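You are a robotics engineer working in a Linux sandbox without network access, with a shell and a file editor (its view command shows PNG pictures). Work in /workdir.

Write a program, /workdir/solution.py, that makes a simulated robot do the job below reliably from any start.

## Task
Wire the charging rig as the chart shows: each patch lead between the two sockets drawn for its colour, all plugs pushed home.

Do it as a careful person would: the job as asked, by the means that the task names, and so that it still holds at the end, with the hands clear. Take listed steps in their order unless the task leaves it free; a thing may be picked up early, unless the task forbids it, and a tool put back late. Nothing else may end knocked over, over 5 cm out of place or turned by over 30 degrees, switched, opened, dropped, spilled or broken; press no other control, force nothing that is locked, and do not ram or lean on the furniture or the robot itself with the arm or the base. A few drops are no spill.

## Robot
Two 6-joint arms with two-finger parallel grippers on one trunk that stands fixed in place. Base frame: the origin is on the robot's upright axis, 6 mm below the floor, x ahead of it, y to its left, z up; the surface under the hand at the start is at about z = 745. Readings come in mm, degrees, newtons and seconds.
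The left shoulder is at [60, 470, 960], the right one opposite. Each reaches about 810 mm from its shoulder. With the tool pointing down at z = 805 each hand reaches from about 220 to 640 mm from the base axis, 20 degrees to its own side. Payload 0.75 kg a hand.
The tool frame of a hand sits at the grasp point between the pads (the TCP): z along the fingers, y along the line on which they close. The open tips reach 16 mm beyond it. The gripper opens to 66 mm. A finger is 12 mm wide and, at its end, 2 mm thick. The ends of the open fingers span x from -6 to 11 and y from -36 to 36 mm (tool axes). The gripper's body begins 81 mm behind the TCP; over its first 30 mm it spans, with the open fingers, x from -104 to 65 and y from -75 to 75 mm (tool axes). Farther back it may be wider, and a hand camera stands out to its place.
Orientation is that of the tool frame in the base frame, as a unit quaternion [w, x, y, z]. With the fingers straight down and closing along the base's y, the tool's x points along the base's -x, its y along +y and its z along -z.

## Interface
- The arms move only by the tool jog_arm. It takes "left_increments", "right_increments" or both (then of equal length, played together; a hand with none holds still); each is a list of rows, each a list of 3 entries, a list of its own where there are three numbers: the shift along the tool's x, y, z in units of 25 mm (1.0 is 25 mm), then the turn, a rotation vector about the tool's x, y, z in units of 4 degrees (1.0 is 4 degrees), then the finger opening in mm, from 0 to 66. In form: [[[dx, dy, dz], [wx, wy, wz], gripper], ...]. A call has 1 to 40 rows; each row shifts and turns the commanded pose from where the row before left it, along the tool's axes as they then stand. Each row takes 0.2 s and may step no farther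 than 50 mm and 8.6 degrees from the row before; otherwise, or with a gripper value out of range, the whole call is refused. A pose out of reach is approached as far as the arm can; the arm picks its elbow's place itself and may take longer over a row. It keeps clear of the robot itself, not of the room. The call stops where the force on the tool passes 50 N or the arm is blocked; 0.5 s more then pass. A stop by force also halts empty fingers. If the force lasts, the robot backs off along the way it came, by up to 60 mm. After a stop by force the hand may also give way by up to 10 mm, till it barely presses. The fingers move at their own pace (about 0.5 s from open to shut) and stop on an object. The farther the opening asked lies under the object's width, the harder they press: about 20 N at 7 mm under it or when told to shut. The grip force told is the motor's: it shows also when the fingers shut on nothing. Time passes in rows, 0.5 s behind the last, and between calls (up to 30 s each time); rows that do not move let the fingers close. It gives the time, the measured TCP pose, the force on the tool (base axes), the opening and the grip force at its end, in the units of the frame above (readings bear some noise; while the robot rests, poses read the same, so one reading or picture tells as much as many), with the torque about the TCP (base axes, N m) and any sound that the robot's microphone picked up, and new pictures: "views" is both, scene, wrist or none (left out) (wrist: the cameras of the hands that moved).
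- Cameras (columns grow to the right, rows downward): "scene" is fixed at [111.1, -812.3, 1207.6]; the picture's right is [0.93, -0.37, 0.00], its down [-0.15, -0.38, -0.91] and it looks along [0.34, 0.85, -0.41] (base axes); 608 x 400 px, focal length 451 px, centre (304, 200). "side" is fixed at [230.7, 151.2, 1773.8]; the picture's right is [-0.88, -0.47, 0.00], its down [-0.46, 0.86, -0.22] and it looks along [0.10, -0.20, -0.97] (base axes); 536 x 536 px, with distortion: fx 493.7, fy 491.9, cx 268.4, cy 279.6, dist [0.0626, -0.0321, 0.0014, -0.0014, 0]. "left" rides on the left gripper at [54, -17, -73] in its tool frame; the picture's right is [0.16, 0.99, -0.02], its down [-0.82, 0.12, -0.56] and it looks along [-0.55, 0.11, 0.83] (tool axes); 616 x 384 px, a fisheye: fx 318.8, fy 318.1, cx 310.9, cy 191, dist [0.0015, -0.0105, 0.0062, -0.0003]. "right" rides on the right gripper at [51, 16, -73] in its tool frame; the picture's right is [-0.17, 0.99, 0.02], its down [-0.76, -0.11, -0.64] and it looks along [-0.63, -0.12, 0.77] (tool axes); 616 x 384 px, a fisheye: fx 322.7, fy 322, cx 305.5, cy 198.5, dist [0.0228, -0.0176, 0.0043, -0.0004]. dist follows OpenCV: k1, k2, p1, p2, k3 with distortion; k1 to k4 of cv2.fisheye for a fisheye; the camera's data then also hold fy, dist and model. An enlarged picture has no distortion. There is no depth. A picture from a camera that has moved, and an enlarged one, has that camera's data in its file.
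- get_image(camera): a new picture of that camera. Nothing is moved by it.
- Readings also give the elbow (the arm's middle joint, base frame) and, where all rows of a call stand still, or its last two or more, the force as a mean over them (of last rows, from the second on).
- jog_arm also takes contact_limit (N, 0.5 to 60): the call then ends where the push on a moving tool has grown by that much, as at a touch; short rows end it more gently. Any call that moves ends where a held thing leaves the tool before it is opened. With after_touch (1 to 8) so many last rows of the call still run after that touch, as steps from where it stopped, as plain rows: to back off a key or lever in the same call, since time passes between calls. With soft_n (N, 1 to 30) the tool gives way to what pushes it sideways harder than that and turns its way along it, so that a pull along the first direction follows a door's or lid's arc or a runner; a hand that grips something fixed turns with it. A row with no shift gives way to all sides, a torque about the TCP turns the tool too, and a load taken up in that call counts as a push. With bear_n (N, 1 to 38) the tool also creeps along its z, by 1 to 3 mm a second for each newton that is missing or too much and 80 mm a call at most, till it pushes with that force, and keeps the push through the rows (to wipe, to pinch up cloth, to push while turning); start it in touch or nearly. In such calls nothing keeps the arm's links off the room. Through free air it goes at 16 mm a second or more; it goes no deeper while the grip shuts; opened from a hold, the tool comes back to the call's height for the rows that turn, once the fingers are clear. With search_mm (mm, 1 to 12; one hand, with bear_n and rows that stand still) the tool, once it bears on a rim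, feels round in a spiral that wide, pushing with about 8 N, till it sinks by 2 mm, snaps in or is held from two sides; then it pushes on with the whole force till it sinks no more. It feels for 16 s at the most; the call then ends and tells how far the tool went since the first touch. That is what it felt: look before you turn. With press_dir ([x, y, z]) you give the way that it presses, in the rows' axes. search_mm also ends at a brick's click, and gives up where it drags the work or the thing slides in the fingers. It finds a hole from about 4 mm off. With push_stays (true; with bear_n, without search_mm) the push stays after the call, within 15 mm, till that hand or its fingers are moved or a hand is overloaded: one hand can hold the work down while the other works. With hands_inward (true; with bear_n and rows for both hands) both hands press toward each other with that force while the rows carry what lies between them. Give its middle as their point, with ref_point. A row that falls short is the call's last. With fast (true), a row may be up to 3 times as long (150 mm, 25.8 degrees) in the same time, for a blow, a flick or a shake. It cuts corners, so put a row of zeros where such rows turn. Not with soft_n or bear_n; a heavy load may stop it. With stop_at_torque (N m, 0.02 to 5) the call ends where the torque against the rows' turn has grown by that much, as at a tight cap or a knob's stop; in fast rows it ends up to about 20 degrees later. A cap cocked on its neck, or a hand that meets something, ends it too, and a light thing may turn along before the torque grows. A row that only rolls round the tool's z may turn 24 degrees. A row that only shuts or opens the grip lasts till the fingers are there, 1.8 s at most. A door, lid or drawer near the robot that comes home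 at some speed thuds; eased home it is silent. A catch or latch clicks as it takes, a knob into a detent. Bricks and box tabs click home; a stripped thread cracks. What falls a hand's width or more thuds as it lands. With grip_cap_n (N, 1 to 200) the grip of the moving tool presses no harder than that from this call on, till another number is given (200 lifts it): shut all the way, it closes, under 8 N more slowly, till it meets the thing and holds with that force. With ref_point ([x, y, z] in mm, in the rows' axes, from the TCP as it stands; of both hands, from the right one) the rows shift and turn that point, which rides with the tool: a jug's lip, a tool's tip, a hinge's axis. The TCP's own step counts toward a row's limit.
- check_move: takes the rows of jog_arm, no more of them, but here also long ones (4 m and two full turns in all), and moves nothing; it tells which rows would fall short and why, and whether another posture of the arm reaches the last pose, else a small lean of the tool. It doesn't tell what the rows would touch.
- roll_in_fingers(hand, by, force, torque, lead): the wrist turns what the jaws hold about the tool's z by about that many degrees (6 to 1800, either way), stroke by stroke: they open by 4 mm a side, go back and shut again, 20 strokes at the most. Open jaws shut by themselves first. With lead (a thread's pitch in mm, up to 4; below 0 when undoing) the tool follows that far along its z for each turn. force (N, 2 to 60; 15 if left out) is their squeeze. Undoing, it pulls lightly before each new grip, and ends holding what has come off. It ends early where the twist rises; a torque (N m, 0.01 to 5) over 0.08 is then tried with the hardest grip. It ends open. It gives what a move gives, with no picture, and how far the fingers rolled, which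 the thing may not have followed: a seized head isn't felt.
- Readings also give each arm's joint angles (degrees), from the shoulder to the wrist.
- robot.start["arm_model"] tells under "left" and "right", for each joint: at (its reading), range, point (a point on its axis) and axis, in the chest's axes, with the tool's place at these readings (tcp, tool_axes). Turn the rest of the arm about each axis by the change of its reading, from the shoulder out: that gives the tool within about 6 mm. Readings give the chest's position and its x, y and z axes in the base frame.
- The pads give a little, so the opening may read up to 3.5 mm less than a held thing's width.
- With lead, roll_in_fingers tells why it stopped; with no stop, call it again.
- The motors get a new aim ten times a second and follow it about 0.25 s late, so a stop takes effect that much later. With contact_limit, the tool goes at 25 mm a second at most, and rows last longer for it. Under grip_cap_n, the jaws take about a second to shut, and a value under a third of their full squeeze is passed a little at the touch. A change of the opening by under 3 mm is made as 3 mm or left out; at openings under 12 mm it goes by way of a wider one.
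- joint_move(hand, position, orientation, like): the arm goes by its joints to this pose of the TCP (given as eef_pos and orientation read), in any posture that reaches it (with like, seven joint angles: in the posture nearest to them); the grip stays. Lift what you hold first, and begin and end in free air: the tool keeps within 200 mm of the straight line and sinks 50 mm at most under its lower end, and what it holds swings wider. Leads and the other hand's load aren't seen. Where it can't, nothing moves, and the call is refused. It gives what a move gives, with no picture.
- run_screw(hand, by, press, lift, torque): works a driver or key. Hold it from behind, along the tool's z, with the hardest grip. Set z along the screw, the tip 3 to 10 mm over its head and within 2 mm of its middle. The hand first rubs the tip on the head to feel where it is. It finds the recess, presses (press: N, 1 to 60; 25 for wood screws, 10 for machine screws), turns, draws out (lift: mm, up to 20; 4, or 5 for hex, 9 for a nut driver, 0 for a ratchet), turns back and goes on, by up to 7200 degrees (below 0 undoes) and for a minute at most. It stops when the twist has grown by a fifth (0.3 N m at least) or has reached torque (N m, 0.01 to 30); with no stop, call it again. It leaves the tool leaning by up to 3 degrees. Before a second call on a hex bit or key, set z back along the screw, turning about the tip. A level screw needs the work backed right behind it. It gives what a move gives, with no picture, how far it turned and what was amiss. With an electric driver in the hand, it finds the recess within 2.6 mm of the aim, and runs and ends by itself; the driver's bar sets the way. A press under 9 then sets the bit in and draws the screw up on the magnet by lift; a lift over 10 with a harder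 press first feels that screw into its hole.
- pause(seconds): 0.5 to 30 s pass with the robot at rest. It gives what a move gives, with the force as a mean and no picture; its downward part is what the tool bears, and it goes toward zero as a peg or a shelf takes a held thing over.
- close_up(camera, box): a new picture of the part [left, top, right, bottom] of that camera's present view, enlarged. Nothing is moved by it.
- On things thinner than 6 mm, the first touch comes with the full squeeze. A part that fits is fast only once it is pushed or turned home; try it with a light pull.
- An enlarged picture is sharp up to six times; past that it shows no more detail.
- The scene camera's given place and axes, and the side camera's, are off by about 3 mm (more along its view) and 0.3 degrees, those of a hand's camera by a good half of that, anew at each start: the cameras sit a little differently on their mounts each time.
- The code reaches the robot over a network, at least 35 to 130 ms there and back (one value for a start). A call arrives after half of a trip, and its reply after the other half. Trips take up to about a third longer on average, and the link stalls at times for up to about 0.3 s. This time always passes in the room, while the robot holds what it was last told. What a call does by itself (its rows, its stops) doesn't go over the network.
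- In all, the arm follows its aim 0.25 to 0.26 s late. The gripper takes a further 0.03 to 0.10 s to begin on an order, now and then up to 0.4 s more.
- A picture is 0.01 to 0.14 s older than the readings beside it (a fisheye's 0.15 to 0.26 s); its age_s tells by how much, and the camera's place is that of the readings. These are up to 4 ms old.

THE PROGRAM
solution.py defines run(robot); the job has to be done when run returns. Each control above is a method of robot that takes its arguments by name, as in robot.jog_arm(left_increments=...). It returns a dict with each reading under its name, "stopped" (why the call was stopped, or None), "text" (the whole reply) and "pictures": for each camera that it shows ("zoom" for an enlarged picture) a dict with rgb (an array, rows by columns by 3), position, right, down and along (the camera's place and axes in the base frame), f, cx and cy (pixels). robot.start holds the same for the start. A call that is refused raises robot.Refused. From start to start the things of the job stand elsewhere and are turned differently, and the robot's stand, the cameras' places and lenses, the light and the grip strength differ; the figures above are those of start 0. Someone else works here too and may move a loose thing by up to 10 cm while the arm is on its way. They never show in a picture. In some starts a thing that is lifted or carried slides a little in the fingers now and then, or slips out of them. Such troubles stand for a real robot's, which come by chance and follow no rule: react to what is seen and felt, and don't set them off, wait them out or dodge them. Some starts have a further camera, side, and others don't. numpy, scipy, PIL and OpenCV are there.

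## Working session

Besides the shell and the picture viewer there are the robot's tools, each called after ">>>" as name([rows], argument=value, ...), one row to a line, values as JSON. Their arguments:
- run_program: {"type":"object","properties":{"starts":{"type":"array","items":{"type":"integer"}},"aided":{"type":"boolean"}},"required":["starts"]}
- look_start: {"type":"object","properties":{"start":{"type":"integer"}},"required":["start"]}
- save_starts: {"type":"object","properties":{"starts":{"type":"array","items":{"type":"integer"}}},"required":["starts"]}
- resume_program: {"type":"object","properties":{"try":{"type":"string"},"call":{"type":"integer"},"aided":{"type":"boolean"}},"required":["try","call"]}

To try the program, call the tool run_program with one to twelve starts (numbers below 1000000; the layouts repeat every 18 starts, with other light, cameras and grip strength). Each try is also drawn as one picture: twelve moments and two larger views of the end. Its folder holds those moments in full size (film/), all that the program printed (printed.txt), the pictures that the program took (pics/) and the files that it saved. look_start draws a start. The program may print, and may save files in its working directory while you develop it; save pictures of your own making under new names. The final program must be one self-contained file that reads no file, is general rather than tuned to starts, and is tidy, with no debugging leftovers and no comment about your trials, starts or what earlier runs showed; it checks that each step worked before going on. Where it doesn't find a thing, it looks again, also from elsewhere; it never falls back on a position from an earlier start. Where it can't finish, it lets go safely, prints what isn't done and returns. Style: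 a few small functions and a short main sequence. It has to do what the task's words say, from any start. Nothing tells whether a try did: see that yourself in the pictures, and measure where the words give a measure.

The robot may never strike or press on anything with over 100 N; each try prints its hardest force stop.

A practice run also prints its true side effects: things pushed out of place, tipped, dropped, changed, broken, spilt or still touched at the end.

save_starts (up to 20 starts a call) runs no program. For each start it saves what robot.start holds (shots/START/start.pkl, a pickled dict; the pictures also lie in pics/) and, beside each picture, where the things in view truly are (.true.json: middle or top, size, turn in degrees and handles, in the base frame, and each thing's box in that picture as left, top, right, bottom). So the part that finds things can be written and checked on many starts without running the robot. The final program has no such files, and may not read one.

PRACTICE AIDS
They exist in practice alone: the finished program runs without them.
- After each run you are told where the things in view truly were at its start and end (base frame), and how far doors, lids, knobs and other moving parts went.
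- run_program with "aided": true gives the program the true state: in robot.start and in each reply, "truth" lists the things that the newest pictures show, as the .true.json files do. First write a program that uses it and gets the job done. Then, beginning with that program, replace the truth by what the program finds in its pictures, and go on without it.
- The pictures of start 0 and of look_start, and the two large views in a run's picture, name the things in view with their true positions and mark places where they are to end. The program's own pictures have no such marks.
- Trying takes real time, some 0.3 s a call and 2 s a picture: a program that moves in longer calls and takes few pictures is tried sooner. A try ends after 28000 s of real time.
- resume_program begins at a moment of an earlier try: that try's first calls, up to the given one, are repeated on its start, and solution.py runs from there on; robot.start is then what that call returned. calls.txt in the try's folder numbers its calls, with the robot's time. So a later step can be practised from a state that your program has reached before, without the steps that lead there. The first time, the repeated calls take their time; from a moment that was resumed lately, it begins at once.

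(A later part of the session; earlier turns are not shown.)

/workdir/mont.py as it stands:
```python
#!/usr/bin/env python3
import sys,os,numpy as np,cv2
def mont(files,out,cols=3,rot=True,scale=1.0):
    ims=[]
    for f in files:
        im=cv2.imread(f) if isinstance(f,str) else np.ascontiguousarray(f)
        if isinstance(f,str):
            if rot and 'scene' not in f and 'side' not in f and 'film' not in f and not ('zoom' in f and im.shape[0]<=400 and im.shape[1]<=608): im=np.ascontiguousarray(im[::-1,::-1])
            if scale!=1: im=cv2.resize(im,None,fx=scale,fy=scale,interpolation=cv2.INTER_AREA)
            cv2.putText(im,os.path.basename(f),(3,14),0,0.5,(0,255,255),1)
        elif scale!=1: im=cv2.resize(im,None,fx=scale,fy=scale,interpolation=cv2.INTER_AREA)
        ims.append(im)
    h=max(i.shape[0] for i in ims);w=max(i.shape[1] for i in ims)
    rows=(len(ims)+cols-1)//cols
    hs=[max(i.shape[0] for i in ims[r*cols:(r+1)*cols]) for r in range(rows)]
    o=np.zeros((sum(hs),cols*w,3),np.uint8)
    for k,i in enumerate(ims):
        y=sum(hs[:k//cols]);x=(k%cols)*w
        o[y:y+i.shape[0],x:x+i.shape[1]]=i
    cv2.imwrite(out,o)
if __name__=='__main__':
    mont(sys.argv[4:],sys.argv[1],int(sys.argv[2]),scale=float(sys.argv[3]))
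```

```bash
cd /workdir && cat src/e_fit.py src/z_dev.py build.sh lib.py rep.py
```

```text
# Sections through a plug's square body: x and half its width.
BODY = np.array([(-30, 4), (-26, 6), (0, 6)])


def plug_edges(eye):
    """Short strokes along those edges of a plug that show from a place in the plug's frame."""
    corners = np.array([[(x, half * y, half * z) for y, z in ((1, 1), (1, -1), (-1, -1), (-1, 1))] for x, half in BODY])
    edges = [(ring[k], ring[k - 1]) for ring in corners for k in range(4)] + list(zip(*corners[:2])) + list(zip(*corners[1:]))
    for side in unit(np.cross((1, 0, 0), eye)) * [[-1], [1]]:
        edges += [(2 * side, 2 * side + (14, 0, 0)), (3.2 * side - (30, 0, 0), 2.2 * side - (38, 0, 0))]
    dots = [np.linspace(a, b, 2 + int(np.linalg.norm((a - b) * (0.5, 1, 1)))) for a, b in edges]
    strokes = np.vstack([np.stack([row[:-1], row[1:]], 1) for row in dots])
    sight = strokes.mean(1) + np.geomspace(0.5, 50, 20)[:, None, None] * unit(eye - strokes.mean(1))
    hidden = np.abs(sight[..., 1:]).max(-1) < np.interp(sight[..., 0], *BODY.T, left=0, right=0) - 0.05
    return strokes[~hidden.any(0)]


def edge_field(view, blur):
    """The edges in a picture as complex numbers: their softened contrast, and twice their direction."""
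    image = cv2.GaussianBlur(np.log(view.rgb + np.float32(12)), None, blur)
    down, right = np.gradient(image * blur, axis=(0, 1))
    squares = (down - 1j * right) ** 2
    near_finger = np.sign(view.in_tool[1:2, 3])
    return squares.sum(2) / (np.abs(squares).sum(2) + 2e-4) ** 0.8 * view.clear(0.5, near_finger)


def fit_plug(views, guess, spread, size):
    """The pose near the guess at which a plug's edges match the pictures best, and how well they do."""
    random, steps, reach = np.random.default_rng(0), np.zeros((1, 6)), np.array(spread, float)
    for blur, count in ((1, 4000), (0.7, 2000), (0.5, 1500), (0.35, 1000), (0.25, 600), (0.2, 600), (0.2, 600)):
        steps = np.vstack([steps, random.choice(steps, count) + reach * random.normal(size=(count, 6))])
        turns = Rotation.from_rotvec(steps[:, 3:], degrees=True).as_matrix()
        poses = np.tile(np.eye(4), (len(steps), 1, 1))
        poses[:, :3, :3], poses[:, :3, 3] = turns, steps[:, :3]
        poses = guess @ shift(-15) @ poses @ shift(15)
        scores = 0
        for view in views:
            eye = apply(inverse(poses[0]), view.pose[:3, 3])
            field = edge_field(view, blur * view.focal[0] / np.linalg.norm(eye))
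            strokes = plug_edges(eye).reshape(-1, 3) * size
            ends = view.project(strokes @ poses[:, :3, :3].swapaxes(1, 2) + poses[:, None, :3, 3])
            column, row = np.moveaxis((ends[:, ::2] + ends[:, 1::2]) / 2, -1, 0)
            along = (ends[:, ::2] - ends[:, 1::2]) @ (1, -1j)
            scores = scores + (ndimage.map_coordinates(field, (row, column), order=1) * (along / np.abs(along)) ** 2).real.mean(1) / len(views)
        best = np.argsort(0.002 * ((steps / spread) ** 2).sum(1) - scores)[:count // 50]
        steps, reach = steps[best], np.minimum(reach, blur * np.array([1, 1, 1, 6, 4, 4])) * 0.8
    return poses[best[0]], scores[best[0]]


# ---- development only
import pickle, time
np.set_printoptions(precision=2, suppress=True, linewidth=220)
LOGTXT = []
def DBG(*a):
    s = ' '.join('%.2f' % x if isinstance(x, (float, np.floating)) else str(x) for x in a)
    LOGTXT.append('[%d] ' % NCALL[0] + s)
    if ECHO: print(LOGTXT[-1])
NCALL = [0]
ECHO = False
class Recorder:
    def __init__(s, robot):
        s.robot = robot; s.start = robot.start; s.Refused = robot.Refused; s.log = [('start', {}, s.strip(robot.start))]
    def strip(s, r):
        r = dict(r); r['pictures'] = {k: {a: b for a, b in p.items() if a != 'rgb'} for k, p in r.get('pictures', {}).items()}
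        return r
    def __getattr__(s, name):
        def call(**kw):
            r = getattr(s.robot, name)(**kw); s.log.append((name, kw, s.strip(r))); NCALL[0] += 1; s.last = r
            if r.get('stopped') or 'out of reach' in r['text']: DBG('STOP', r.get('stopped'), r['text'][:300].split('\n')[0])
            return r
        return call
if 'run' in globals():
    _run = run
    def run(robot):
        rec = Recorder(robot); t0 = time.process_time()
        try: _run(rec)
        except Exception:
            import traceback; DBG(traceback.format_exc()); print('CRASH', traceback.format_exc()[-120:])
        finally:
            DBG('cpu', time.process_time() - t0)
            pickle.dump(rec.log, open('log.pkl', 'wb')); open('dbg.txt', 'w').write('\n'.join(LOGTXT) + '\n')
def restore(robot, folder):
    cal, points, sockets = pickle.load(open('/workdir/runs/%s/state.pkl' % folder, 'rb'))
    if 'arm_model' not in robot.start: robot.start['arm_model'] = pickle.load(open('/workdir/runs/%s/log.pkl' % folder, 'rb'))[0][2]['arm_model']
    first = pickle.load(open('/workdir/runs/%s/log.pkl' % globals().get('BASE', folder), 'rb'))[0][2]
    rb = type('R', (), {})(); rb.start = first
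    for p in first['pictures'].values(): p['rgb'] = np.zeros((384, 616, 3), np.uint8)
    arms = [Arm(rb, 'left'), Arm(rb, 'right')]
    for a in arms: a.robot = robot; a.read(robot.start)
    for a, c in zip(arms, cal): a.offsets, a.mount, a.lag, a.command = c
    return arms, points, sockets
def scene_zoom(robot, X, rad, cam='scene'):
    p = pickle.load(open('/workdir/runs/%s/log.pkl' % BASE, 'rb'))[0][2]['pictures'][cam]
    l = np.array([p['right'], p['down'], p['along']]) @ (X - p['position']); u = l[:2] / l[2] * p['f'] + [p['cx'], p['cy']]; w = rad * p['f'] / l[2]
    robot.close_up(camera=cam, box=[max(0, int(v)) for v in (u[0] - w, u[1] - w, u[0] + w, u[1] + w)])
def err(a, b):
    e = step_between(np.eye(4), inverse(a) @ b); e[3:] = np.degrees(e[3:]); return e.round(1)
def SAVE(arms, rig):
    DBG('SAVE', sorted(rig.filled))
    pickle.dump(([(a.offsets, a.mount, a.lag.copy(), a.command) for a in arms], (rig.colours, {k: (a.name, s, h) for k, (a, s, h) in rig.filled.items()}), rig.sockets), open('state%d.pkl' % NCALL[0], 'wb'))
KEPT = []
def KEEP(kind, *a):
    if kind != 'map':
        KEPT.append((kind, NCALL[0], len(a[0])) + a[1:]); pickle.dump(KEPT, open('fits.pkl', 'wb'))
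def resume(robot, folder, call):
    import glob
    d = '/workdir/runs/' + folder; log = pickle.load(open(d + '/log.pkl', 'rb'))
    n = max(k for k in (int(f.split('state')[-1][:-4]) for f in glob.glob(d + '/state[0-9]*.pkl')) if k <= call)
    cal, (colours, vacant), sockets = pickle.load(open(d + '/state%d.pkl' % n, 'rb'))
    rb = type('R', (), {})(); rb.start = log[0][2]
    for p in rb.start['pictures'].values(): p['rgb'] = np.zeros((384, 616, 3), np.uint8)
    arms = [Arm(rb, 'left'), Arm(rb, 'right')]
    for a, c in zip(arms, cal):
        a.offsets, a.mount, a.lag, a.command = c
        for name, kw, r in log[n + 1:call + 1]:
            for s, w, g in kw.get(a.name + '_increments', []):
                a.command = a.command @ nudged(np.eye(4), np.r_[np.array(s) * 25, np.radians(w) * 4]); a.opening = g
            if a.name + '_increments' in kw:
                a.read(r)
                if r['stopped'] or 'out of reach' in r['text']: a.command = a.forward(a.joints)[0]
        a.robot = robot; a.read(robot.start)
    rig = Rig(sockets, colours); rig.filled = {k: (arms[n == 'right'], s, h) for k, (n, s, h) in vacant.items()}
    try: fits = [f for f in pickle.load(open(d + '/fits.pkl', 'rb')) if f[0] == 'hand' and f[1] <= call]
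    except Exception: fits = []
    held = None
    if fits:
        k = fits[-1][1]; a = arms[log[k][1]['camera'] == 'right']; keep = a.joints
        a.read([r for _, kw, r in log[:k] if a.name + '_increments' in kw][-1]); held = inverse(fits[-1][3]) @ a.pose; a.read(robot.start)
    return arms, rig, held
#!/bin/bash
# build.sh [experiment.py]: development build with the recorder
cd /workdir; cat src/[a-y]_*.py $1 src/z_dev.py > solution.py; python -m py_compile solution.py
import glob as _g
for _f in sorted(_g.glob('/workdir/src/[a-y]_*.py')): exec(compile(open(_f).read(),_f,'exec'))
main=globals().pop('run',None)
exec(compile(open('/workdir/src/z_dev.py').read(),'z_dev','exec'))
ECHO=True
import sys,os,glob,json
from mont import mont
class Fake:
    class Refused(Exception): pass
    def __init__(s,start): s.start=start
def load(folder):
    """log of a run with the pictures put back (lazily)"""
    log=pickle.load(open(folder+'/log.pkl','rb'))
    files={c:sorted(glob.glob(f'{folder}/pics/*_{c}.png'),key=lambda f:int(os.path.basename(f).split('_')[0])) for c in('left','right','zoom','scene','side')}
    class P(dict):
        def __missing__(s,k):
            if k!='rgb': raise KeyError(k)
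            return np.ascontiguousarray(cv2.imread(s['file'])[...,::-1])
    for n,kw,r in log:
        for c in r['pictures']: r['pictures'][c]=P(r['pictures'][c],file=files[c].pop(0) if files[c] else None)
    return log
class Replay(Fake):
    def __init__(s,folder): s.log=load(folder); s.start=s.log[0][2]; s.k=0; NCALL[0]=0
    def __getattr__(s,name):
        def call(**kw):
            s.k+=1; NCALL[0]=s.k
            if s.k>=len(s.log) or s.log[s.k][0]!=name: raise StopIteration(f'replay ends at {s.k} {name}')
            s.last=s.log[s.k][2]; return s.last
        return call
def show(ims,cols=3,out='tmp/m.png',scale=1):
    o=[]
    for im in ims:
        im=np.asarray(im)
        if im.dtype!=np.uint8: im=(im.astype(float)*(255 if np.nanmax(im)<=1.5 else 1)).clip(0,255).astype(np.uint8)
        o.append(np.dstack([im]*3) if im.ndim==2 else im[...,::-1])
    mont(o,out,cols,scale=scale)
def swept(s):
    rb=Replay(f'runs/008_start{s}');arms=[Arm(rb,'left'),Arm(rb,'right')]
    cal,P=pickle.load(open(f'tmp/cal{s}.pkl','rb'));V=sweep(arms)
    for a,c in zip(arms,cal): a.offsets,a.mount=c
    for v in V: v.place()
    return arms,V,P
def views_of(folder, cal_from=None, kinds=('zoom',)):
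    """(call, View) for every hand picture of a run"""
    log=load(folder); st=log[0][2]
    cal=pickle.load(open((cal_from or folder)+'/state.pkl','rb'))[0]
    rb=Fake(st); arms={n:Arm(rb,n) for n in('left','right')}
    for a,c in zip(arms.values(),cal): a.offsets,a.mount=c[:2]
    out=[]
    for k,(n,kw,r) in enumerate(log):
        if 'left_eef_pos' in r:
            for a in arms.values(): a.read(r)
        if kw.get('camera') in arms:
            for c,p in r['pictures'].items():
                if (c if c=='zoom' else 'full') in kinds: out.append((k,View(arms[kw['camera']],p)))
    return out
def overlay(v,pose,size=1,col=(0,255,0),im=None):
    im=(np.sqrt(v.rgb/255.)*255).astype(np.uint8) if im is None else im
    for a,b in v.project(apply(pose,plug_edges(apply(inverse(pose),v.pose[:3,3]))*size)):
        cv2.line(im,tuple(((a*.75+b*.25)*16).astype(int)),tuple(((a*.25+b*.75)*16).astype(int)),col,1,cv2.LINE_AA,4)
    return im
class Run:
    """a finished run: rig, arms, and its pictures as views by call number"""
    def __init__(s,name):
        s.dir=d='/workdir/runs/'+name; s.log=load(d)
        s.saves=sorted(int(f.split('state')[-1][:-4]) for f in glob.glob(d+'/state[0-9]*.pkl'))
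        cal,(colours,vac),sockets=pickle.load(open(d+'/state%d.pkl'%s.saves[0],'rb'))
        rb=Fake(s.log[0][2]); s.arms=[Arm(rb,'left'),Arm(rb,'right')]
        for a,c in zip(s.arms,cal): a.offsets,a.mount=c[:2]
        s.rig=Rig(sockets,colours)
        s.fits=pickle.load(open(d+'/fits.pkl','rb')) if os.path.exists(d+'/fits.pkl') else []
        s.pics=[k for k,(n,kw,r) in enumerate(s.log) if kw.get('camera') in('left','right')]
        s.scans=[k for k in range(s.saves[0],len(s.log)-1) if [s.log[j][0] for j in range(k-4,k+1)]==['get_image','get_image','jog_arm','get_image','get_image']]
    def vacant(s,k): return pickle.load(open(s.dir+'/state%d.pkl'%max(n for n in s.saves if n<=k),'rb'))[1][1]
    def view(s,k):
        n,kw,r=s.log[k]; a=s.arms[kw['camera']=='right']
        a.read([r for _,w,r in s.log[:k] if a.name+'_increments' in w][-1])
        return View(a,list(r['pictures'].values())[0])
    def scan(s,k): return [s.view(j) for j in(k-4,k-3,k-1,k)]
    def fitviews(s,f): return [s.view(k) for k in s.pics if k<=f[1] and k>f[1]-8 and s.log[k][0]=='close_up'][-f[2]:]
def draw_map(R,k,mark=True):
    V=R.scan(k); im=(mosaic(V,R.rig.area,(0,0,1),True)*150).clip(0,255).astype(np.uint8); maps=lead_maps(V,R.rig.area)
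    im=np.ascontiguousarray(im[::-1,::-1]); o=apply(inverse(R.rig.mat),R.rig.area[-1,-1])
    for c in maps if mark else []:
        for sc,p in spot_plugs(maps[c],R.rig.area)[:4]:
            a,b=[tuple((o-apply(inverse(R.rig.mat)@p,(x,0,0)))[1::-1].astype(int)) for x in(-14,20)]
            cv2.arrowedLine(im,a,b,(255,255,255),1,cv2.LINE_AA,0,.2); cv2.putText(im,'%s%d'%(c[0] if c!='black' else 'k',sc*100),(a[0]+6,a[1]+25),0,.38,(255,255,255),1,cv2.LINE_AA)
    cv2.putText(im,str(k),(5,255),0,.5,(255,0,0),1)
    return im
"""rep.py RUN: one line per round"""
import sys,glob,re
for d in sorted(glob.glob('/workdir/runs/%s*'%sys.argv[1])):
    L=open(d+'/dbg.txt').read().split('\n'); print('==',d.split('/')[-1],open(d+'/printed.txt').read().strip()[-150:]); rounds=[]
    for l in L:
        if ' SAVE ' in l: rounds.append([])
        if rounds: rounds[-1].append(l)
    if not rounds: print('\n'.join(x[:200] for x in L[-8:]))
    for r in rounds:
        g=lambda w:[l for l in r if re.match(r'\[\d+\] '+w,l)]
        nums=lambda l:[float(x) for x in re.findall(r'-?\d+\.?\d*',l.split(' ',2)[2])]
        job=g('JOB'); o=r[0].split()[0]
        if job: w=job[0].split(); n=nums(job[0]); o+=' %s>%s %s%s (%d,%d,%d) t%d'%(w[2],w[3],w[4][0],'' if w[5]=='True' else ' RELAY',n[1],n[2],n[6],n[7])
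        o+=' m'+'/'.join('%d'%(100*nums(l)[6]) for l in g('(fit1|fit2|hand)'))
        if g('probe'): o+=' probes%d'%len(g('probe'))
        if g('push'): o+=' F%s%s'%(g('push')[-1].split()[2],'' if 'snap' in g('push')[-1] else ' NOSNAP')
        if g('home'): o+=' home '+' '.join('%.1f/%d'%(nums(l)[0],100*nums(l)[6]) for l in g('home'))
        ex=g('(TROUBLE|STOP|Traceback|NOTE)')
        for l in ex: o+=' | '+l[:110]
        odd=ex or 'NOSNAP' in o or 'RELAY' in o or len(g('probe'))>1 or (job and len(g('home'))>1) or not job
        if len(sys.argv)>2 or odd: print(o)
        if g('Traceback'): print('\n'.join(r[-9:]))
```

```bash
cd /workdir && cat src/f_main.py
```

```text
# ---------------------------------------------------------------- planning

AJAR = 21
# Corners of the fingers and of the gripper's body, in the tool's frame.
OUTLINE = np.vstack([grid((x0, x1), (-AJAR / 2 - y, AJAR / 2 + y), [z]).reshape(-1, 3) for z, x0, x1, _, y in FINGER]
                    + [grid(xs, (-y, y), zs).reshape(-1, 3) for xs, y, zs in (((-37, 32), 76, (-77, -103)), ((-104, 65), 35, (-100, -125)))])


def grip(tilt, roll=0):
    """The tool in the frame of a plug that it holds."""
    return turn("x", roll) @ shift(-23, 0, -5.5) @ hand_down(tilt) @ shift(-11, 0, -16)


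def comfort(arm, rig, tool):
    """The arm's ease at a pose, as far as it matters; below zero if the hand cannot be there."""
    x, _, z = apply(inverse(rig.mat) @ tool, OUTLINE).T
    return -180 if ((x > -4) & (z < 112)).any() else min(arm.ease(tool), 10)


def easiest(choices, rate):
    """The first of the choices that is comfortable, else the best one, and its rating."""
    best = None, -np.inf
    for choice in choices:
        best = max(best, (choice, rate(choice)), key=lambda pair: pair[1])
        if best[1] >= 10:
            break
    return best


def seat_for(arm, rig, socket, held):
    """The socket, rolled about its axis as suits the arm, and the comfort there."""
    return easiest([socket @ turn("x", -roll * arm.side) for roll in (0, 12, 24)],
                   lambda seat: min(comfort(arm, rig, seat @ shift(back) @ held) for back in (0, -35)))


def direct_way(arms, rig, plug, socket):
    """An arm and a grip that can both take the plug and put it into the socket, or None."""
    def rate(way):
        taking = comfort(way[0], rig, plug @ way[1])
        return taking if taking < 0 else min(taking, seat_for(way[0], rig, socket, way[1])[1])

    nearest = sorted(arms, key=lambda arm: -arm.side * (plug[1, 3] + socket[1, 3]))
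    way, rating = easiest([(arm, grip(tilt)) for arm in nearest for tilt in (26, 22, 18, 32, 40)], rate)
    return way if rating > 0 else None


def any_way(arms, rig, plug):
    """An arm and a grip that can at least take the plug."""
    for rolls in ((0,), (-12, 12), (-25, 25)):
        way, rating = easiest([(arm, grip(tilt, roll)) for tilt in (15, 5, 25, -5, 35, 45, -20) for roll in rolls for arm in arms],
                              lambda way: comfort(way[0], rig, plug @ way[1]))
        if rating > 0:
            return way
    raise Trouble("no hand can take the plug where it lies")


def middle(plug):
    return apply(plug, (-15, 0, 0))


def clutter(rig, busy, plug, xs, ys):
    """The share of some places round a plug that leads take up."""
    places = apply(inverse(rig.mat) @ plug, grid(xs, ys, [0])) - apply(inverse(rig.mat), rig.area[0, 0])
    return ndimage.map_coordinates(busy, places.T[:2], order=1).mean()


def next_job(rig, maps, setbacks):
    """The plug to take next and its socket: one that lies free and whose lead will not cover other plugs."""
    busy, loose, jobs = np.max(list(maps.values()), 0), {}, []
    for colour in filter(rig.vacant, INKS):
        found = [(min(score, 1) - 0.2 * sum(np.linalg.norm(middle(plug) - place) < 20 for place in setbacks), plug)
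                 for score, plug in spot_plugs(maps[colour], rig.area)]
        loose[colour] = sorted(found, key=lambda pair: -pair[0])[:len(rig.vacant(colour))]
    for colour, found in loose.items():
        DBG("spot", colour, *[np.r_[(inverse(rig.mat) @ p)[:2, 3], heading(inverse(rig.mat) @ p), s].round(2) for s, p in found])
        for (trust, plug), k in itertools.product(found, rig.vacant(colour)):
            seen_from = inverse(rig.sockets[k])
            cost = 6 * clutter(rig, busy, plug, range(-30, -6, 2), (-14, -11, 11, 14)) - 4 * trust
            for _, other in itertools.chain(*loose.values()):
                x, y, _ = middle(seen_from @ other)
                cost += (other is not plug) * (x > -190) * np.clip((40 - abs(y)) / 20, 0, 1)
            for _, other in found:
                if other is not plug:
                    crossed = (plug[1, 3] > other[1, 3]) != (k == rig.vacant(colour)[0])
                    cost += 0.3 + 1.2 * crossed + abs((seen_from @ other)[1, 3]) / 300
            jobs.append((cost, plug, k))
    if not jobs:
        raise Trouble("no loose plug is in sight")
    return min(jobs, key=lambda job: job[0])[1:]


def resting_place(arms, arm, rig, maps, socket, held):
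    """A free place where the arm can lay its plug so that it can be taken to the socket from there."""
    busy, start = np.max(list(maps.values()), 0), arm.pose @ inverse(held)
    below = frame([*socket[:2, 3], rig.mat[2, 3]], socket[:3, :3])
    places = {(x, y, yaw): below @ shift(x, y) @ turn("z", yaw)
              for x in (-40, -60, -90, -120) for y in range(-200, 201, 20) for yaw in (0, -30, 30, -60, 60)}
    order = sorted(places, key=lambda key: 1500 * clutter(rig, busy, places[key], range(-36, 18, 3), range(-18, 19, 3))
                   + abs(key[1]) / 2 + abs(key[2]) + np.linalg.norm(places[key][:2, 3] - start[:2, 3]) / 2)
    reachable = []
    for key in order:
        if comfort(arm, rig, places[key] @ held) > 2:
            reachable.append(places[key])
            if all(direct_way(arms, rig, places[key] @ shift(-10) @ turn("z", spring), socket) for spring in (-12, 12)):
                DBG("rest at", key, len(reachable))
                return places[key]
    if not reachable:
        raise Trouble("there is no place to lay the plug down")
    return reachable[0]


# ---------------------------------------------------------------- handling

def look_down_on(arm, point, height=120):
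    poses = [frame(point) @ hand_down(lean, 0, -lean * arm.side) @ shift(z=-height) for lean in (0, 8, 16, 24)]
    move(arm, easiest(poses, arm.ease)[0])


def sight_plug(arm, rig, plug, colour):
    """A close view from above of a plug that was spotted, and its pose in that view."""
    look_down_on(arm, middle(plug))
    around = apply(plug, grid(range(-85, 45), range(-60, 60), [0]))
    maps = lead_maps([look(arm)], around)
    near = [pose for _, pose in spot_plugs(maps[colour], around) if np.linalg.norm(middle(pose) - middle(plug)) < 20]
    if not near:
        raise Trouble("there is no %s plug where one was spotted" % colour)
    view = close_up(arm, middle(near[0]), 42)
    plug, match = max((fit_plug([view], near[0] @ way_round, (3, 3, 1, 3, 1, 6), rig.size)
                       for way_round in (np.eye(4), shift(-28) @ turn("z", 180))), key=lambda fit: fit[1])
    DBG("fit1", err(rig.mat, plug), match, err(near[0], plug))
    return view, frame(plug[:3, 3]) @ turn("z", heading(plug))


def measure_plug(arm, rig, view, plug, held):
    """The plug's exact pose, with the help of a second view from just above it."""
    arm.opening = AJAR
    move(arm, shift(z=45) @ plug @ shift(-20) @ held)
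    views = [view, close_up(arm, middle(plug), 40)]
    plug, match = fit_plug(views, plug, (2, 2, 2.5, 10, 5, 4), rig.size)
    DBG("fit2", err(rig.mat, plug), match); KEEP("lying", views, plug, rig.size)
    if match < 0.18:
        raise Trouble("the plug does not show clearly")
    return plug


def take(arm, rig, plug, held, run_up):
    """Come down astride the cord, slide up to the plug and grip it; gives the tool's pose in the plug's frame."""
    goal = plug @ held
    mat = apply(plug, grid((-26, 0), (-6, 6), (-6, 6)) * rig.size)[..., 2].min()
    goal = shift(z=max(mat + 0.5 - apply(goal, OUTLINE)[:, 2].min(), 0)) @ goal
    if comfort(arm, rig, goal) < -5:
        raise Trouble("the hand cannot get at the plug")
    behind = shift(*-run_up * plug[:2, 0]) @ goal
    move(arm, shift(z=20) @ behind, stride=8)
    jog({arm: arm.commands([shift(z=7) @ behind], 5)})
    for press in (0, 5, 10):
        jog({arm: arm.commands([goal], 5, np.array([0, 0, -press]))})
        if arm.pose[2, 3] < goal[2, 3] + 1.2:
            break
    DBG("down", err(goal @ inverse(held), arm.pose @ inverse(held)), arm.force, press, run_up)
    if arm.pose[2, 3] > goal[2, 3] + 3:
        raise Trouble("something lies under the fingers")
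    set_fingers(arm, 0)
    DBG("gap", arm.gap, rig.size)
    if abs(arm.gap - 11.1 * rig.size) > 1.3:
        set_fingers(arm, AJAR)
        raise Trouble("the fingers did not close on the plug alone")
    held = inverse(plug) @ arm.pose
    return shift(held[0, 3], 0, held[2, 3]) @ hand_down(np.degrees(np.arctan2(held[0, 2], -held[2, 2])))


def lift(arm, rig, held):
    """Draw the plug out from under the sockets and raise it over the other leads."""
    back = frame(rig.mat[:3, 0] * min(-55 - (inverse(rig.mat) @ arm.pose @ inverse(held))[0, 3], 0))
    move(arm, shift(z=12) @ arm.pose, shift(z=22) @ back @ arm.pose, shift(z=62) @ back @ arm.pose, stride=15)


def in_hand(arm, rig, held):
    """The tool's pose in the frame of the plug that it holds, as the camera shows it now."""
    if arm.gap < 8:
        raise Trouble("the plug has slipped out of the fingers")
    guess = arm.pose @ inverse(held)
    views = [close_up(arm, middle(guess), 28)]
    plug, match = fit_plug(views, guess, (3, 1.2, 2.5, 1.5, 8, 1.5), rig.size)
    DBG("hand", err(guess, plug), match, arm.gap); KEEP("hand", views, plug, rig.size)
    if match < 0.15:
        raise Trouble("the plug does not sit right in the fingers")
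    return inverse(plug) @ arm.pose


def carry(arm, rig, goal, held):
    """Take the plug over the other leads to a pose."""
    move(arm, shift(z=rig.mat[2, 3] + 62 - goal[2, 3]) @ goal @ held, goal @ held, stride=15)


def let_go(arm):
    """Open the fingers a little and draw them away."""
    relax(arm)
    set_fingers(arm, AJAR)
    jog({arm: arm.commands([arm.pose @ shift(z=-22), shift(z=50) @ arm.pose @ shift(z=-22)], 15)})


def back_out(arm, rig):
    """After trouble: lay down what the hand holds and raise it."""
    x, _, height = apply(inverse(rig.mat) @ arm.pose, (11, 0, 16))
    if arm.opening == 0 and arm.gap > 2:
        away = frame(rig.mat[:3, 0] * min(-75 - x, 0)) @ arm.pose
        jog({arm: arm.commands([away, shift(z=min(2 - height, 0)) @ away], 8)})
    if arm.opening == 0 or height < 45:
        let_go(arm)
    arm.opening = OPEN


def find_hole(arm, rig, socket, held):
    """Put the pin's end into the socket; gives the seat and the grip."""
    for aside in ((0, 0.4), (0, 0.4), (0, 2), (1.8, 0), (-1.8, 0), (0, -1.5)):
        held = in_hand(arm, rig, held)
        seat, rating = seat_for(arm, rig, socket, held)
        if rating < -5:
            raise Trouble("the plug cannot be put in as it is held")
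        for back in (28, 22, 20, 19.5, 19):
            aim = seat @ shift(-back * rig.size, *aside)
            move(arm, aim @ held, stride=8)
            if back < 21 and np.linalg.norm(apply(inverse(aim) @ arm.pose @ inverse(held), (17, 0, 0))[1:]) < 1:
                break
        DBG("aimed", err(seat, arm.pose @ inverse(held)), arm.force, rating)
        jog({arm: arm.commands([seat @ shift(-8, *aside) @ held], 2.5)})
        DBG("probe", err(seat, arm.pose @ inverse(held)), arm.force)
        depth, *off = apply(inverse(seat) @ arm.pose @ inverse(held), (17 * rig.size, 0, 0))
        if depth > 3 and np.linalg.norm(off) < 4:
            return seat, held
        move(arm, seat @ shift(-35) @ held, stride=8)
    raise Trouble("the pin does not find the socket")


def push_home(arm, seat, held):
    """Push straight and ever harder, with a slight twist to and fro, till the plug snaps in."""
    for force in (14, 18, 22, 25, 28, 31, 34, 37):
        depth = (inverse(seat) @ arm.pose @ inverse(held))[0, 3]
        if depth > 5:
            break
        twists = [seat @ shift(depth) @ turn("x", roll) @ held for roll in (4, -4, 4, -4, 0)]
        jog({arm: arm.commands(twists, 10, force * seat[:3, 0])})
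        DBG("push", force, err(seat, arm.pose @ inverse(held)), arm.force, arm.gap, arm.heard)
        if "snap" in arm.heard:
            break
    let_go(arm)


def standing_out(arm, rig, seat):
    """How far a plug stands out of its seat, or None if there is none in it."""
    arm.opening = OPEN
    look_down_on(arm, apply(seat, (-40, 0, 0)), 70)
    views = [close_up(arm, middle(seat))]
    plug, match = fit_plug(views, seat @ shift(-2), (4, 0.7, 0.4, 15, 1, 1), rig.size)
    DBG("home", err(seat, plug), match); KEEP("home", views, plug, rig.size)
    return -(inverse(seat) @ plug)[0, 3] if match > 0.2 else None


def make_sure(rig, k):
    """Check that a socket's plug is home, and push it again if it is not."""
    arm, seat, held = rig.filled[k]
    for _ in range(3):
        gap = standing_out(arm, rig, seat)
        if gap is None:
            del rig.filled[k]
        if gap is None or gap < 1.8:
            return gap is not None
        arm.opening = AJAR
        for height in (40, 10, 0):
            move(arm, seat @ shift(-gap) @ held @ shift(z=-height), stride=15)
        set_fingers(arm, 0)
        push_home(arm, seat, held)
    return False


def wire(arms, rig, maps, plug, k, run_up):
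    """Take a plug to socket k, or else to a place from which it can be taken there."""
    socket = rig.sockets[k]
    arm = (direct_way(arms, rig, plug, socket) or any_way(arms, rig, plug))[0]
    park(arms[arm is arms[0]])
    view, plug = sight_plug(arm, rig, plug, rig.colours[k])
    direct = direct_way([arm], rig, plug, socket)
    planned = (direct or any_way([arm], rig, plug))[1]
    DBG("JOB", rig.colours[k], k, arm.name, bool(direct), err(rig.mat, plug), np.degrees(np.arctan2(planned[0, 2], -planned[2, 2])))
    held = take(arm, rig, measure_plug(arm, rig, view, plug, planned), planned, run_up)
    lift(arm, rig, held)
    if direct:
        carry(arm, rig, seat_for(arm, rig, socket, held)[0] @ shift(-35), held)
        seat, held = find_hole(arm, rig, socket, held)
        rig.filled[k] = arm, seat, planned
        push_home(arm, seat, held)
        make_sure(rig, k)
    else:
        held = in_hand(arm, rig, held)
        place = resting_place(arms, arm, rig, maps, socket, held)
        carry(arm, rig, shift(z=10) @ place, held)
        jog({arm: arm.commands([shift(z=1) @ place @ held], 4)})
        let_go(arm)


def work(arms, rig):
    setbacks, unsure = [], set(range(12))
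    for count in range(26):
        SAVE(arms, rig)
        plug = None
        try:
            if len(rig.filled) < len(rig.sockets):
                maps = scan(arms, rig, count)
                plug, k = next_job(rig, maps, setbacks)
                tries = sum(np.linalg.norm(middle(plug) - place) < 20 for place in setbacks)
                wire(arms, rig, maps, plug, k, (3, 22, 40)[tries % 3])
            else:
                for arm in arms:
                    park(arms[arm is arms[0]])
                    unsure -= {k for k in sorted(rig.filled) if rig.filled[k][0] is arm and make_sure(rig, k)}
                if not unsure:
                    break
        except Trouble as trouble:
            DBG("TROUBLE", trouble)
            if plug is not None:
                setbacks.append(middle(plug))
        for arm in arms:
            back_out(arm, rig)
    for arm in arms:
        park(arm)
    print("rounds", count, "unsure", unsure)


def run(robot):
    arms = [Arm(robot, "left"), Arm(robot, "right")]
    work(arms, survey(arms))
```

```bash
cd /workdir && ls runs | tail -30; ls runs/023_start0 | head -50; python rep.py 023 all; cat t7.py t8.py seg.sh mont.py
```

```text
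008_start7
008_start8
009_start0
009_start10
009_start11
009_start12
009_start13
009_start14
009_start15
009_start16
009_start17
009_start9
010_start0
010_start4
011_start0
012_start0
013_start0
014_start0
015_start0
016_start0
017_start0
018_start0
019_start0
020_start0
021_start0
022_start0
023_start0
023_start1
023_start4
023_start7
calls.txt
dbg.txt
film
film.png
fits.pkl
log.pkl
pics
printed.txt
solution.py
state125.pkl
state157.pkl
state189.pkl
state220.pkl
state240.pkl
state272.pkl
state304.pkl
state338.pkl
state359.pkl
state392.pkl
state477.pkl
state499.pkl
state505.pkl
state515.pkl
state521.pkl
state527.pkl
state559.pkl
state644.pkl
state664.pkl
state674.pkl
state680.pkl
state689.pkl
state695.pkl
state701.pkl
state724.pkl
state93.pkl
== 023_start0 rounds 25 unsure {0, 1, 2, 3, 4, 5, 6, 7, 8, 9, 10, 11}
[93] purple>7 r (-54,-105,-1) t26 m40/35/32 probes1 F18 home -0.6/44
[125] yellow>1 l (-25,362,-18) t18 m42/43/43 probes1 F22 home -0.2/51
[157] green>9 r (-101,-170,21) t18 m37/35/33 probes1 F22 home 0.1/46
[189] yellow>4 l (-47,315,37) t26 m48/38/39 probes1 F18 home -0.7/61
[220] red>0 l (-40,222,21) t26 m45/47 | [237] TROUBLE something lies under the fingers
[240] blue>8 r (-98,-265,0) t18 m42/40/35 probes1 F18 home -0.8/46
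[272] green>11 r (-41,-252,-16) t18 m41/40/30 probes1 F22 home -0.2/46
[304] purple>5 r (-52,-52,2) t26 m40/37/36 probes1 F18 home -1.4/53
[338] red>2 l (-25,163,17) t26 m44/46 | [356] TROUBLE the fingers did not close on the plug alone
[359] red>0 l (-42,222,20) t26 m46/42/38 probes1 F22 home -1.7/39
[392] red>2 l (-16,161,-8) t26 m44/47/39 probes1 F37 NOSNAP home -4.3/47 -3.9/46 -4.1/45
[477] blue>10 r (-91,-314,-59) t26 m34/36 | [496] TROUBLE the fingers did not close on the plug alone
[499] m | [505] TROUBLE no hand can take the plug where it lies
[505] m32 | [515] TROUBLE no hand can take the plug where it lies
[515] m | [521] TROUBLE no hand can take the plug where it lies
[521] m | [527] TROUBLE no hand can take the plug where it lies
[527] black>6 r (-72,-13,-59) t18 m39/37/31 probes1 | [555] TROUBLE the plug has slipped out of the fingers
[559] blue>10 r (-85,-310,-58) t26 m32/31/31 probes1 F37 NOSNAP home -2.8/42 -2.8/45 -3.1/43
[644] black>3 r (-42,-46,-42) t32 m41/44 | [661] TROUBLE something lies under the fingers
[664] m37 | [674] TROUBLE no hand can take the plug where it lies
[674] m | [680] TROUBLE no hand can take the plug where it lies
[680] m | [689] TROUBLE there is no black plug where one was spotted
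[689] m | [695] TROUBLE no hand can take the plug where it lies
[695] m | [701] TROUBLE no hand can take the plug where it lies
[701] black>3 r (-49,-39,-43) t32 m43/42/14 | [720] TROUBLE the plug does not sit right in the fingers
[724] m | [730] TROUBLE no hand can take the plug where it lies
== 023_start1 rounds 25 unsure {0, 1, 2, 3, 4, 5, 6, 7, 8, 9, 10, 11}
[99] blue>10 r (-72,-349,-39) t26 m36/37/32 probes1 F22 home -0.1/50
[132] m | [132] TROUBLE the right hand cannot reach there
[132] purple>7 l (-36,-67,7) t26 m38/40/47 probes1 F25 home -0.4/50
[164] purple>5 l (-42,-14,16) t26 m40/42/38 probes1 F22 home -0.5/44
[195] m | [195] TROUBLE the right hand cannot reach there
[195] blue>8 r (-39,-309,-52) t40 m36/28/31/35 probes2 F22 home -0.4/53
[235] black>6 l (-45,92,-25) t18 m40/30/40/40 probes2 F22 home -1.5/49
[274] m | [274] TROUBLE the right hand cannot reach there
[274] black>3 l (-24,142,20) t26 m51/46/42 probes1 F22 home -1.2/44
[305] green>11 r (-57,-187,4) t26 m35/38/27 probes1 F25 home -0.4/42
[338] m | [338] TROUBLE the right hand cannot reach there
[338] green>9 r (-60,-126,49) t26 m36/37/28/30 probes2 F22 home -0.2/46
[375] red>0 l (-71,197,-26) t18 m43/40/47 probes1 F25 home -1.7/51
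[407] m | [407] TROUBLE the right hand cannot reach there
[407] yellow>4 l RELAY (4,396,11) t27 m50/47 | [424] TROUBLE the fingers did not close on the plug alone
[427] yellow>4 l RELAY (4,396,12) t25 m51/51/45
[451] m | [451] TROUBLE the right hand cannot reach there
[451] yellow>4 l (-66,41,-54) t26 m47/37/54/52 probes2 F18 home -1.5/52
[491] red>2 l (-92,95,-70) t22 m43/32/42 probes1 F37 NOSNAP home -1.9/51 -0.9/51
[542] m | [542] TROUBLE the right hand cannot reach there
[542] yellow>1 l RELAY (-11,305,62) t27 m35/28 | [554] TROUBLE the hand cannot get at the plug
[557] m | [563] TROUBLE no hand can take the plug where it lies
[563] m | [563] TROUBLE the right hand cannot reach there
[563] yellow>1 l RELAY (-199,431,27) t5 m14/10 | [575] TROUBLE the plug does not show clearly
[578] yellow>1 l RELAY (-116,399,-154) t-5 m16/14 | [590] TROUBLE the plug does not show clearly
[593] m | [593] TROUBLE the right hand cannot reach there
== 023_start4 rounds 25 unsure {0, 1, 2, 3, 4, 5, 6, 7, 8, 9, 10, 11}
[91] purple>7 r (-28,-113,-11) t26 m35/36/26 probes1 F18 home -0.8/50
[122] green>9 r (-92,-170,20) t22 m35/27/30 probes1 F37 NOSNAP home -2.0/44 -1.1/44
[172] red>2 l (-151,157,29) t26 m44/43/28 probes1 F18 home -0.5/46
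[203] purple>5 r (-17,-62,-11) t40 m36/40/27 probes1 F18 home -0.8/50
[233] red>0 l (-179,226,86) t26 m41/41/28 probes1 F22 home -0.4/46
[266] green>11 r (-58,-237,-16) t26 m37/36/30 probes1 F18 home -1.1/45
[296] blue>8 r (-39,-359,-22) t26 m39/35/28 probes1 F22 home -0.6/45
[327] blue>10 r (-18,-299,-39) t40 m34/39 | [339] TROUBLE the hand cannot get at the plug
[342] black>3 l (-91,78,10) t26 m47/34/28 probes1 F18 home -1.1/48
[373] black>6 r RELAY (-179,-405,179) t-5 m26/13 | [385] TROUBLE the plug does not show clearly
[388] black>6 r RELAY (-251,-405,-180) t35 m27/20 | [405] TROUBLE the fingers did not close on the plug alone
[408] black>6 l (-79,21,-27) t32 m43/43/20 probes1 F18 home -1.2/48
[439] blue>10 r (-17,-300,-39) t40 m34/38/23 probes1 F37 NOSNAP home -4.1/42 -4.0/41 -4.3/41 | [486] STOP stopped in row 15 (right hand): the force on the tool passed its limit at 51 N (the readings are fr | [487] STOP stopped in row 5 (right hand): the force on the tool passed its limit at 51 N (the readings are fro | [488] STOP stopped in row 4 (right hand): the force on the tool passed its limit at 50 N (the readings are fro | [519] STOP stopped in row 6 (right hand): the force on the tool passed its limit at 51 N (the readings are fro
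[522] yellow>4 l (-152,250,0) t18 m35/34/27/26/27 probes3 F18 home -1.4/49
[568] yellow>1 l (-156,301,86) t26 m40/33/27/30/24 probes3 F37 NOSNAP home 1.1/10
[618] yellow>1 l (-131,428,-146) t22 m14/12 | [630] TROUBLE the plug does not show clearly
[633] m | [642] TROUBLE there is no yellow plug where one was spotted
[642] yellow>1 l RELAY (-17,253,44) t25 m42/45/28
[665] yellow>1 l (-127,425,-136) t26 m17/13 | [677] TROUBLE the plug does not show clearly
[680] m | [689] TROUBLE there is no yellow plug where one was spotted
[689] yellow>1 l (-213,410,-159) t26 m12/7 | [701] TROUBLE the plug does not show clearly
[704] yellow>1 l (-65,260,46) t26 m40/42/30/28 probes2 F37 NOSNAP home 1.5/15
[747] yellow>1 l RELAY (-17,267,46) t25 m46/45/23
[770] yellow>1 l (-207,421,133) t26 m25/13 | [782] TROUBLE the plug does not show clearly
[785] yellow>1 l (-127,425,-135) t26 m17/13 | [797] TROUBLE the plug does not show clearly
[800] yellow>1 l (-73,267,45) t26 m42/41/30/28 probes2 F37 NOSNAP home 2.7/10
== 023_start7 rounds 18 unsure set()
[97] purple>7 l (-79,-60,32) t26 m37/37/36 probes1 F37 NOSNAP home -2.3/55 -0.5/53
[143] m | [143] TROUBLE the right hand cannot reach there
[143] green>9 r (-44,-159,20) t26 m42/35/25/22/20 probes3 F18 home -0.4/57
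[189] red>2 l (-52,163,9) t22 m52/51/33 probes1 F18 home -0.9/52
[221] m | [221] TROUBLE the right hand cannot reach there
[221] red>0 l (-59,214,0) t18 m54/53/31 probes1 F25 home -0.1/51
[253] black>3 l (-151,33,-28) t18 m43/47/28 probes1 F18 home -1.2/46
[285] m | [285] TROUBLE the right hand cannot reach there
[285] blue>8 r (-51,-255,15) t26 m41/41/27/26 probes2 F18 home 0.1/55
[322] blue>10 r (-39,-303,-40) t26 m42/40/27 probes1 F18 home -0.7/47
[353] m | [353] TROUBLE the right hand cannot reach there
[353] green>11 r (-25,-208,12) t26 m44/43/27 probes1 F18 home -0.9/47
[384] black>6 l (-175,-16,-78) t22 m45/42/27 probes1 F18 home -0.9/51
[416] m | [416] TROUBLE the right hand cannot reach there
[416] yellow>4 l (-157,277,34) t22 m48/45/35/31 probes2 F18 home -0.6/52
[456] yellow>1 l (-186,304,98) t22 m45/38/34 probes1 F18 home -1.8/55
[489] m | [489] TROUBLE the right hand cannot reach there
[489] purple>5 l (-106,-12,48) t26 m37/28/36 probes1 F18 home -0.8/43
[522] m home -0.1/50 -1.8/56 -0.6/51 -0.8/46 -1.0/53 -0.9/44 -0.4/51 -0.7/52 -0.8/52 -0.8/55 -0.6/47 -0.7/48
from lib import *
R=Run(sys.argv[1]); ks=[int(a) for a in sys.argv[2:]] or R.scans
t=time.time(); show([draw_map(R,k) for k in ks],2); print(R.scans,time.time()-t)
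from lib import *
R=Run(sys.argv[1]); sel=sys.argv[2:]; ims=[]
for f in R.fits:
    if f[0] in sel or str(f[1]) in sel:
        for v in R.fitviews(f):
            im=np.ascontiguousarray(overlay(v,f[3],f[4])[::-1,::-1]); cv2.putText(im,'%s %d'%f[:2],(5,25),0,.8,(255,255,0),2); ims.append(cv2.resize(im,(460,460),interpolation=cv2.INTER_AREA))
show(ims,4)
#!/bin/bash
# seg.sh RUN from to
awk -v a=$2 -v b=$3 '{n=substr($1,2,length($1)-2)+0} n>=a&&n<=b' /workdir/runs/$1/dbg.txt | grep -v " spot \| SAVE " | tr -s ' ' | cut -c1-130
#!/usr/bin/env python3
import sys,os,numpy as np,cv2
def mont(files,out,cols=3,rot=True,scale=1.0):
    ims=[]
    for f in files:
        im=cv2.imread(f) if isinstance(f,str) else np.ascontiguousarray(f)
        if isinstance(f,str):
            if rot and 'scene' not in f and 'side' not in f and 'film' not in f and not ('zoom' in f and im.shape[0]<=400 and im.shape[1]<=608): im=np.ascontiguousarray(im[::-1,::-1])
            if scale!=1: im=cv2.resize(im,None,fx=scale,fy=scale,interpolation=cv2.INTER_AREA)
            cv2.putText(im,os.path.basename(f),(3,14),0,0.5,(0,255,255),1)
        elif scale!=1: im=cv2.resize(im,None,fx=scale,fy=scale,interpolation=cv2.INTER_AREA)
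        ims.append(im)
    h=max(i.shape[0] for i in ims);w=max(i.shape[1] for i in ims)
    rows=(len(ims)+cols-1)//cols
    hs=[max(i.shape[0] for i in ims[r*cols:(r+1)*cols]) for r in range(rows)]
    o=np.zeros((sum(hs),cols*w,3),np.uint8)
    for k,i in enumerate(ims):
        y=sum(hs[:k//cols]);x=(k%cols)*w
        o[y:y+i.shape[0],x:x+i.shape[1]]=i
    cv2.imwrite(out,o)
if __name__=='__main__':
    mont(sys.argv[4:],sys.argv[1],int(sys.argv[2]),scale=float(sys.argv[3]))
```

```bash
cd /workdir && python t7.py 023_start0 99 195 310 398 505 565 650 730
```

```text
[99, 131, 163, 195, 226, 246, 278, 310, 344, 365, 398, 483, 505, 508, 511, 521, 524, 527, 530, 533, 565, 650, 670, 680, 683, 686, 695, 698, 701, 704, 707, 730] 4.4630045890808105
```

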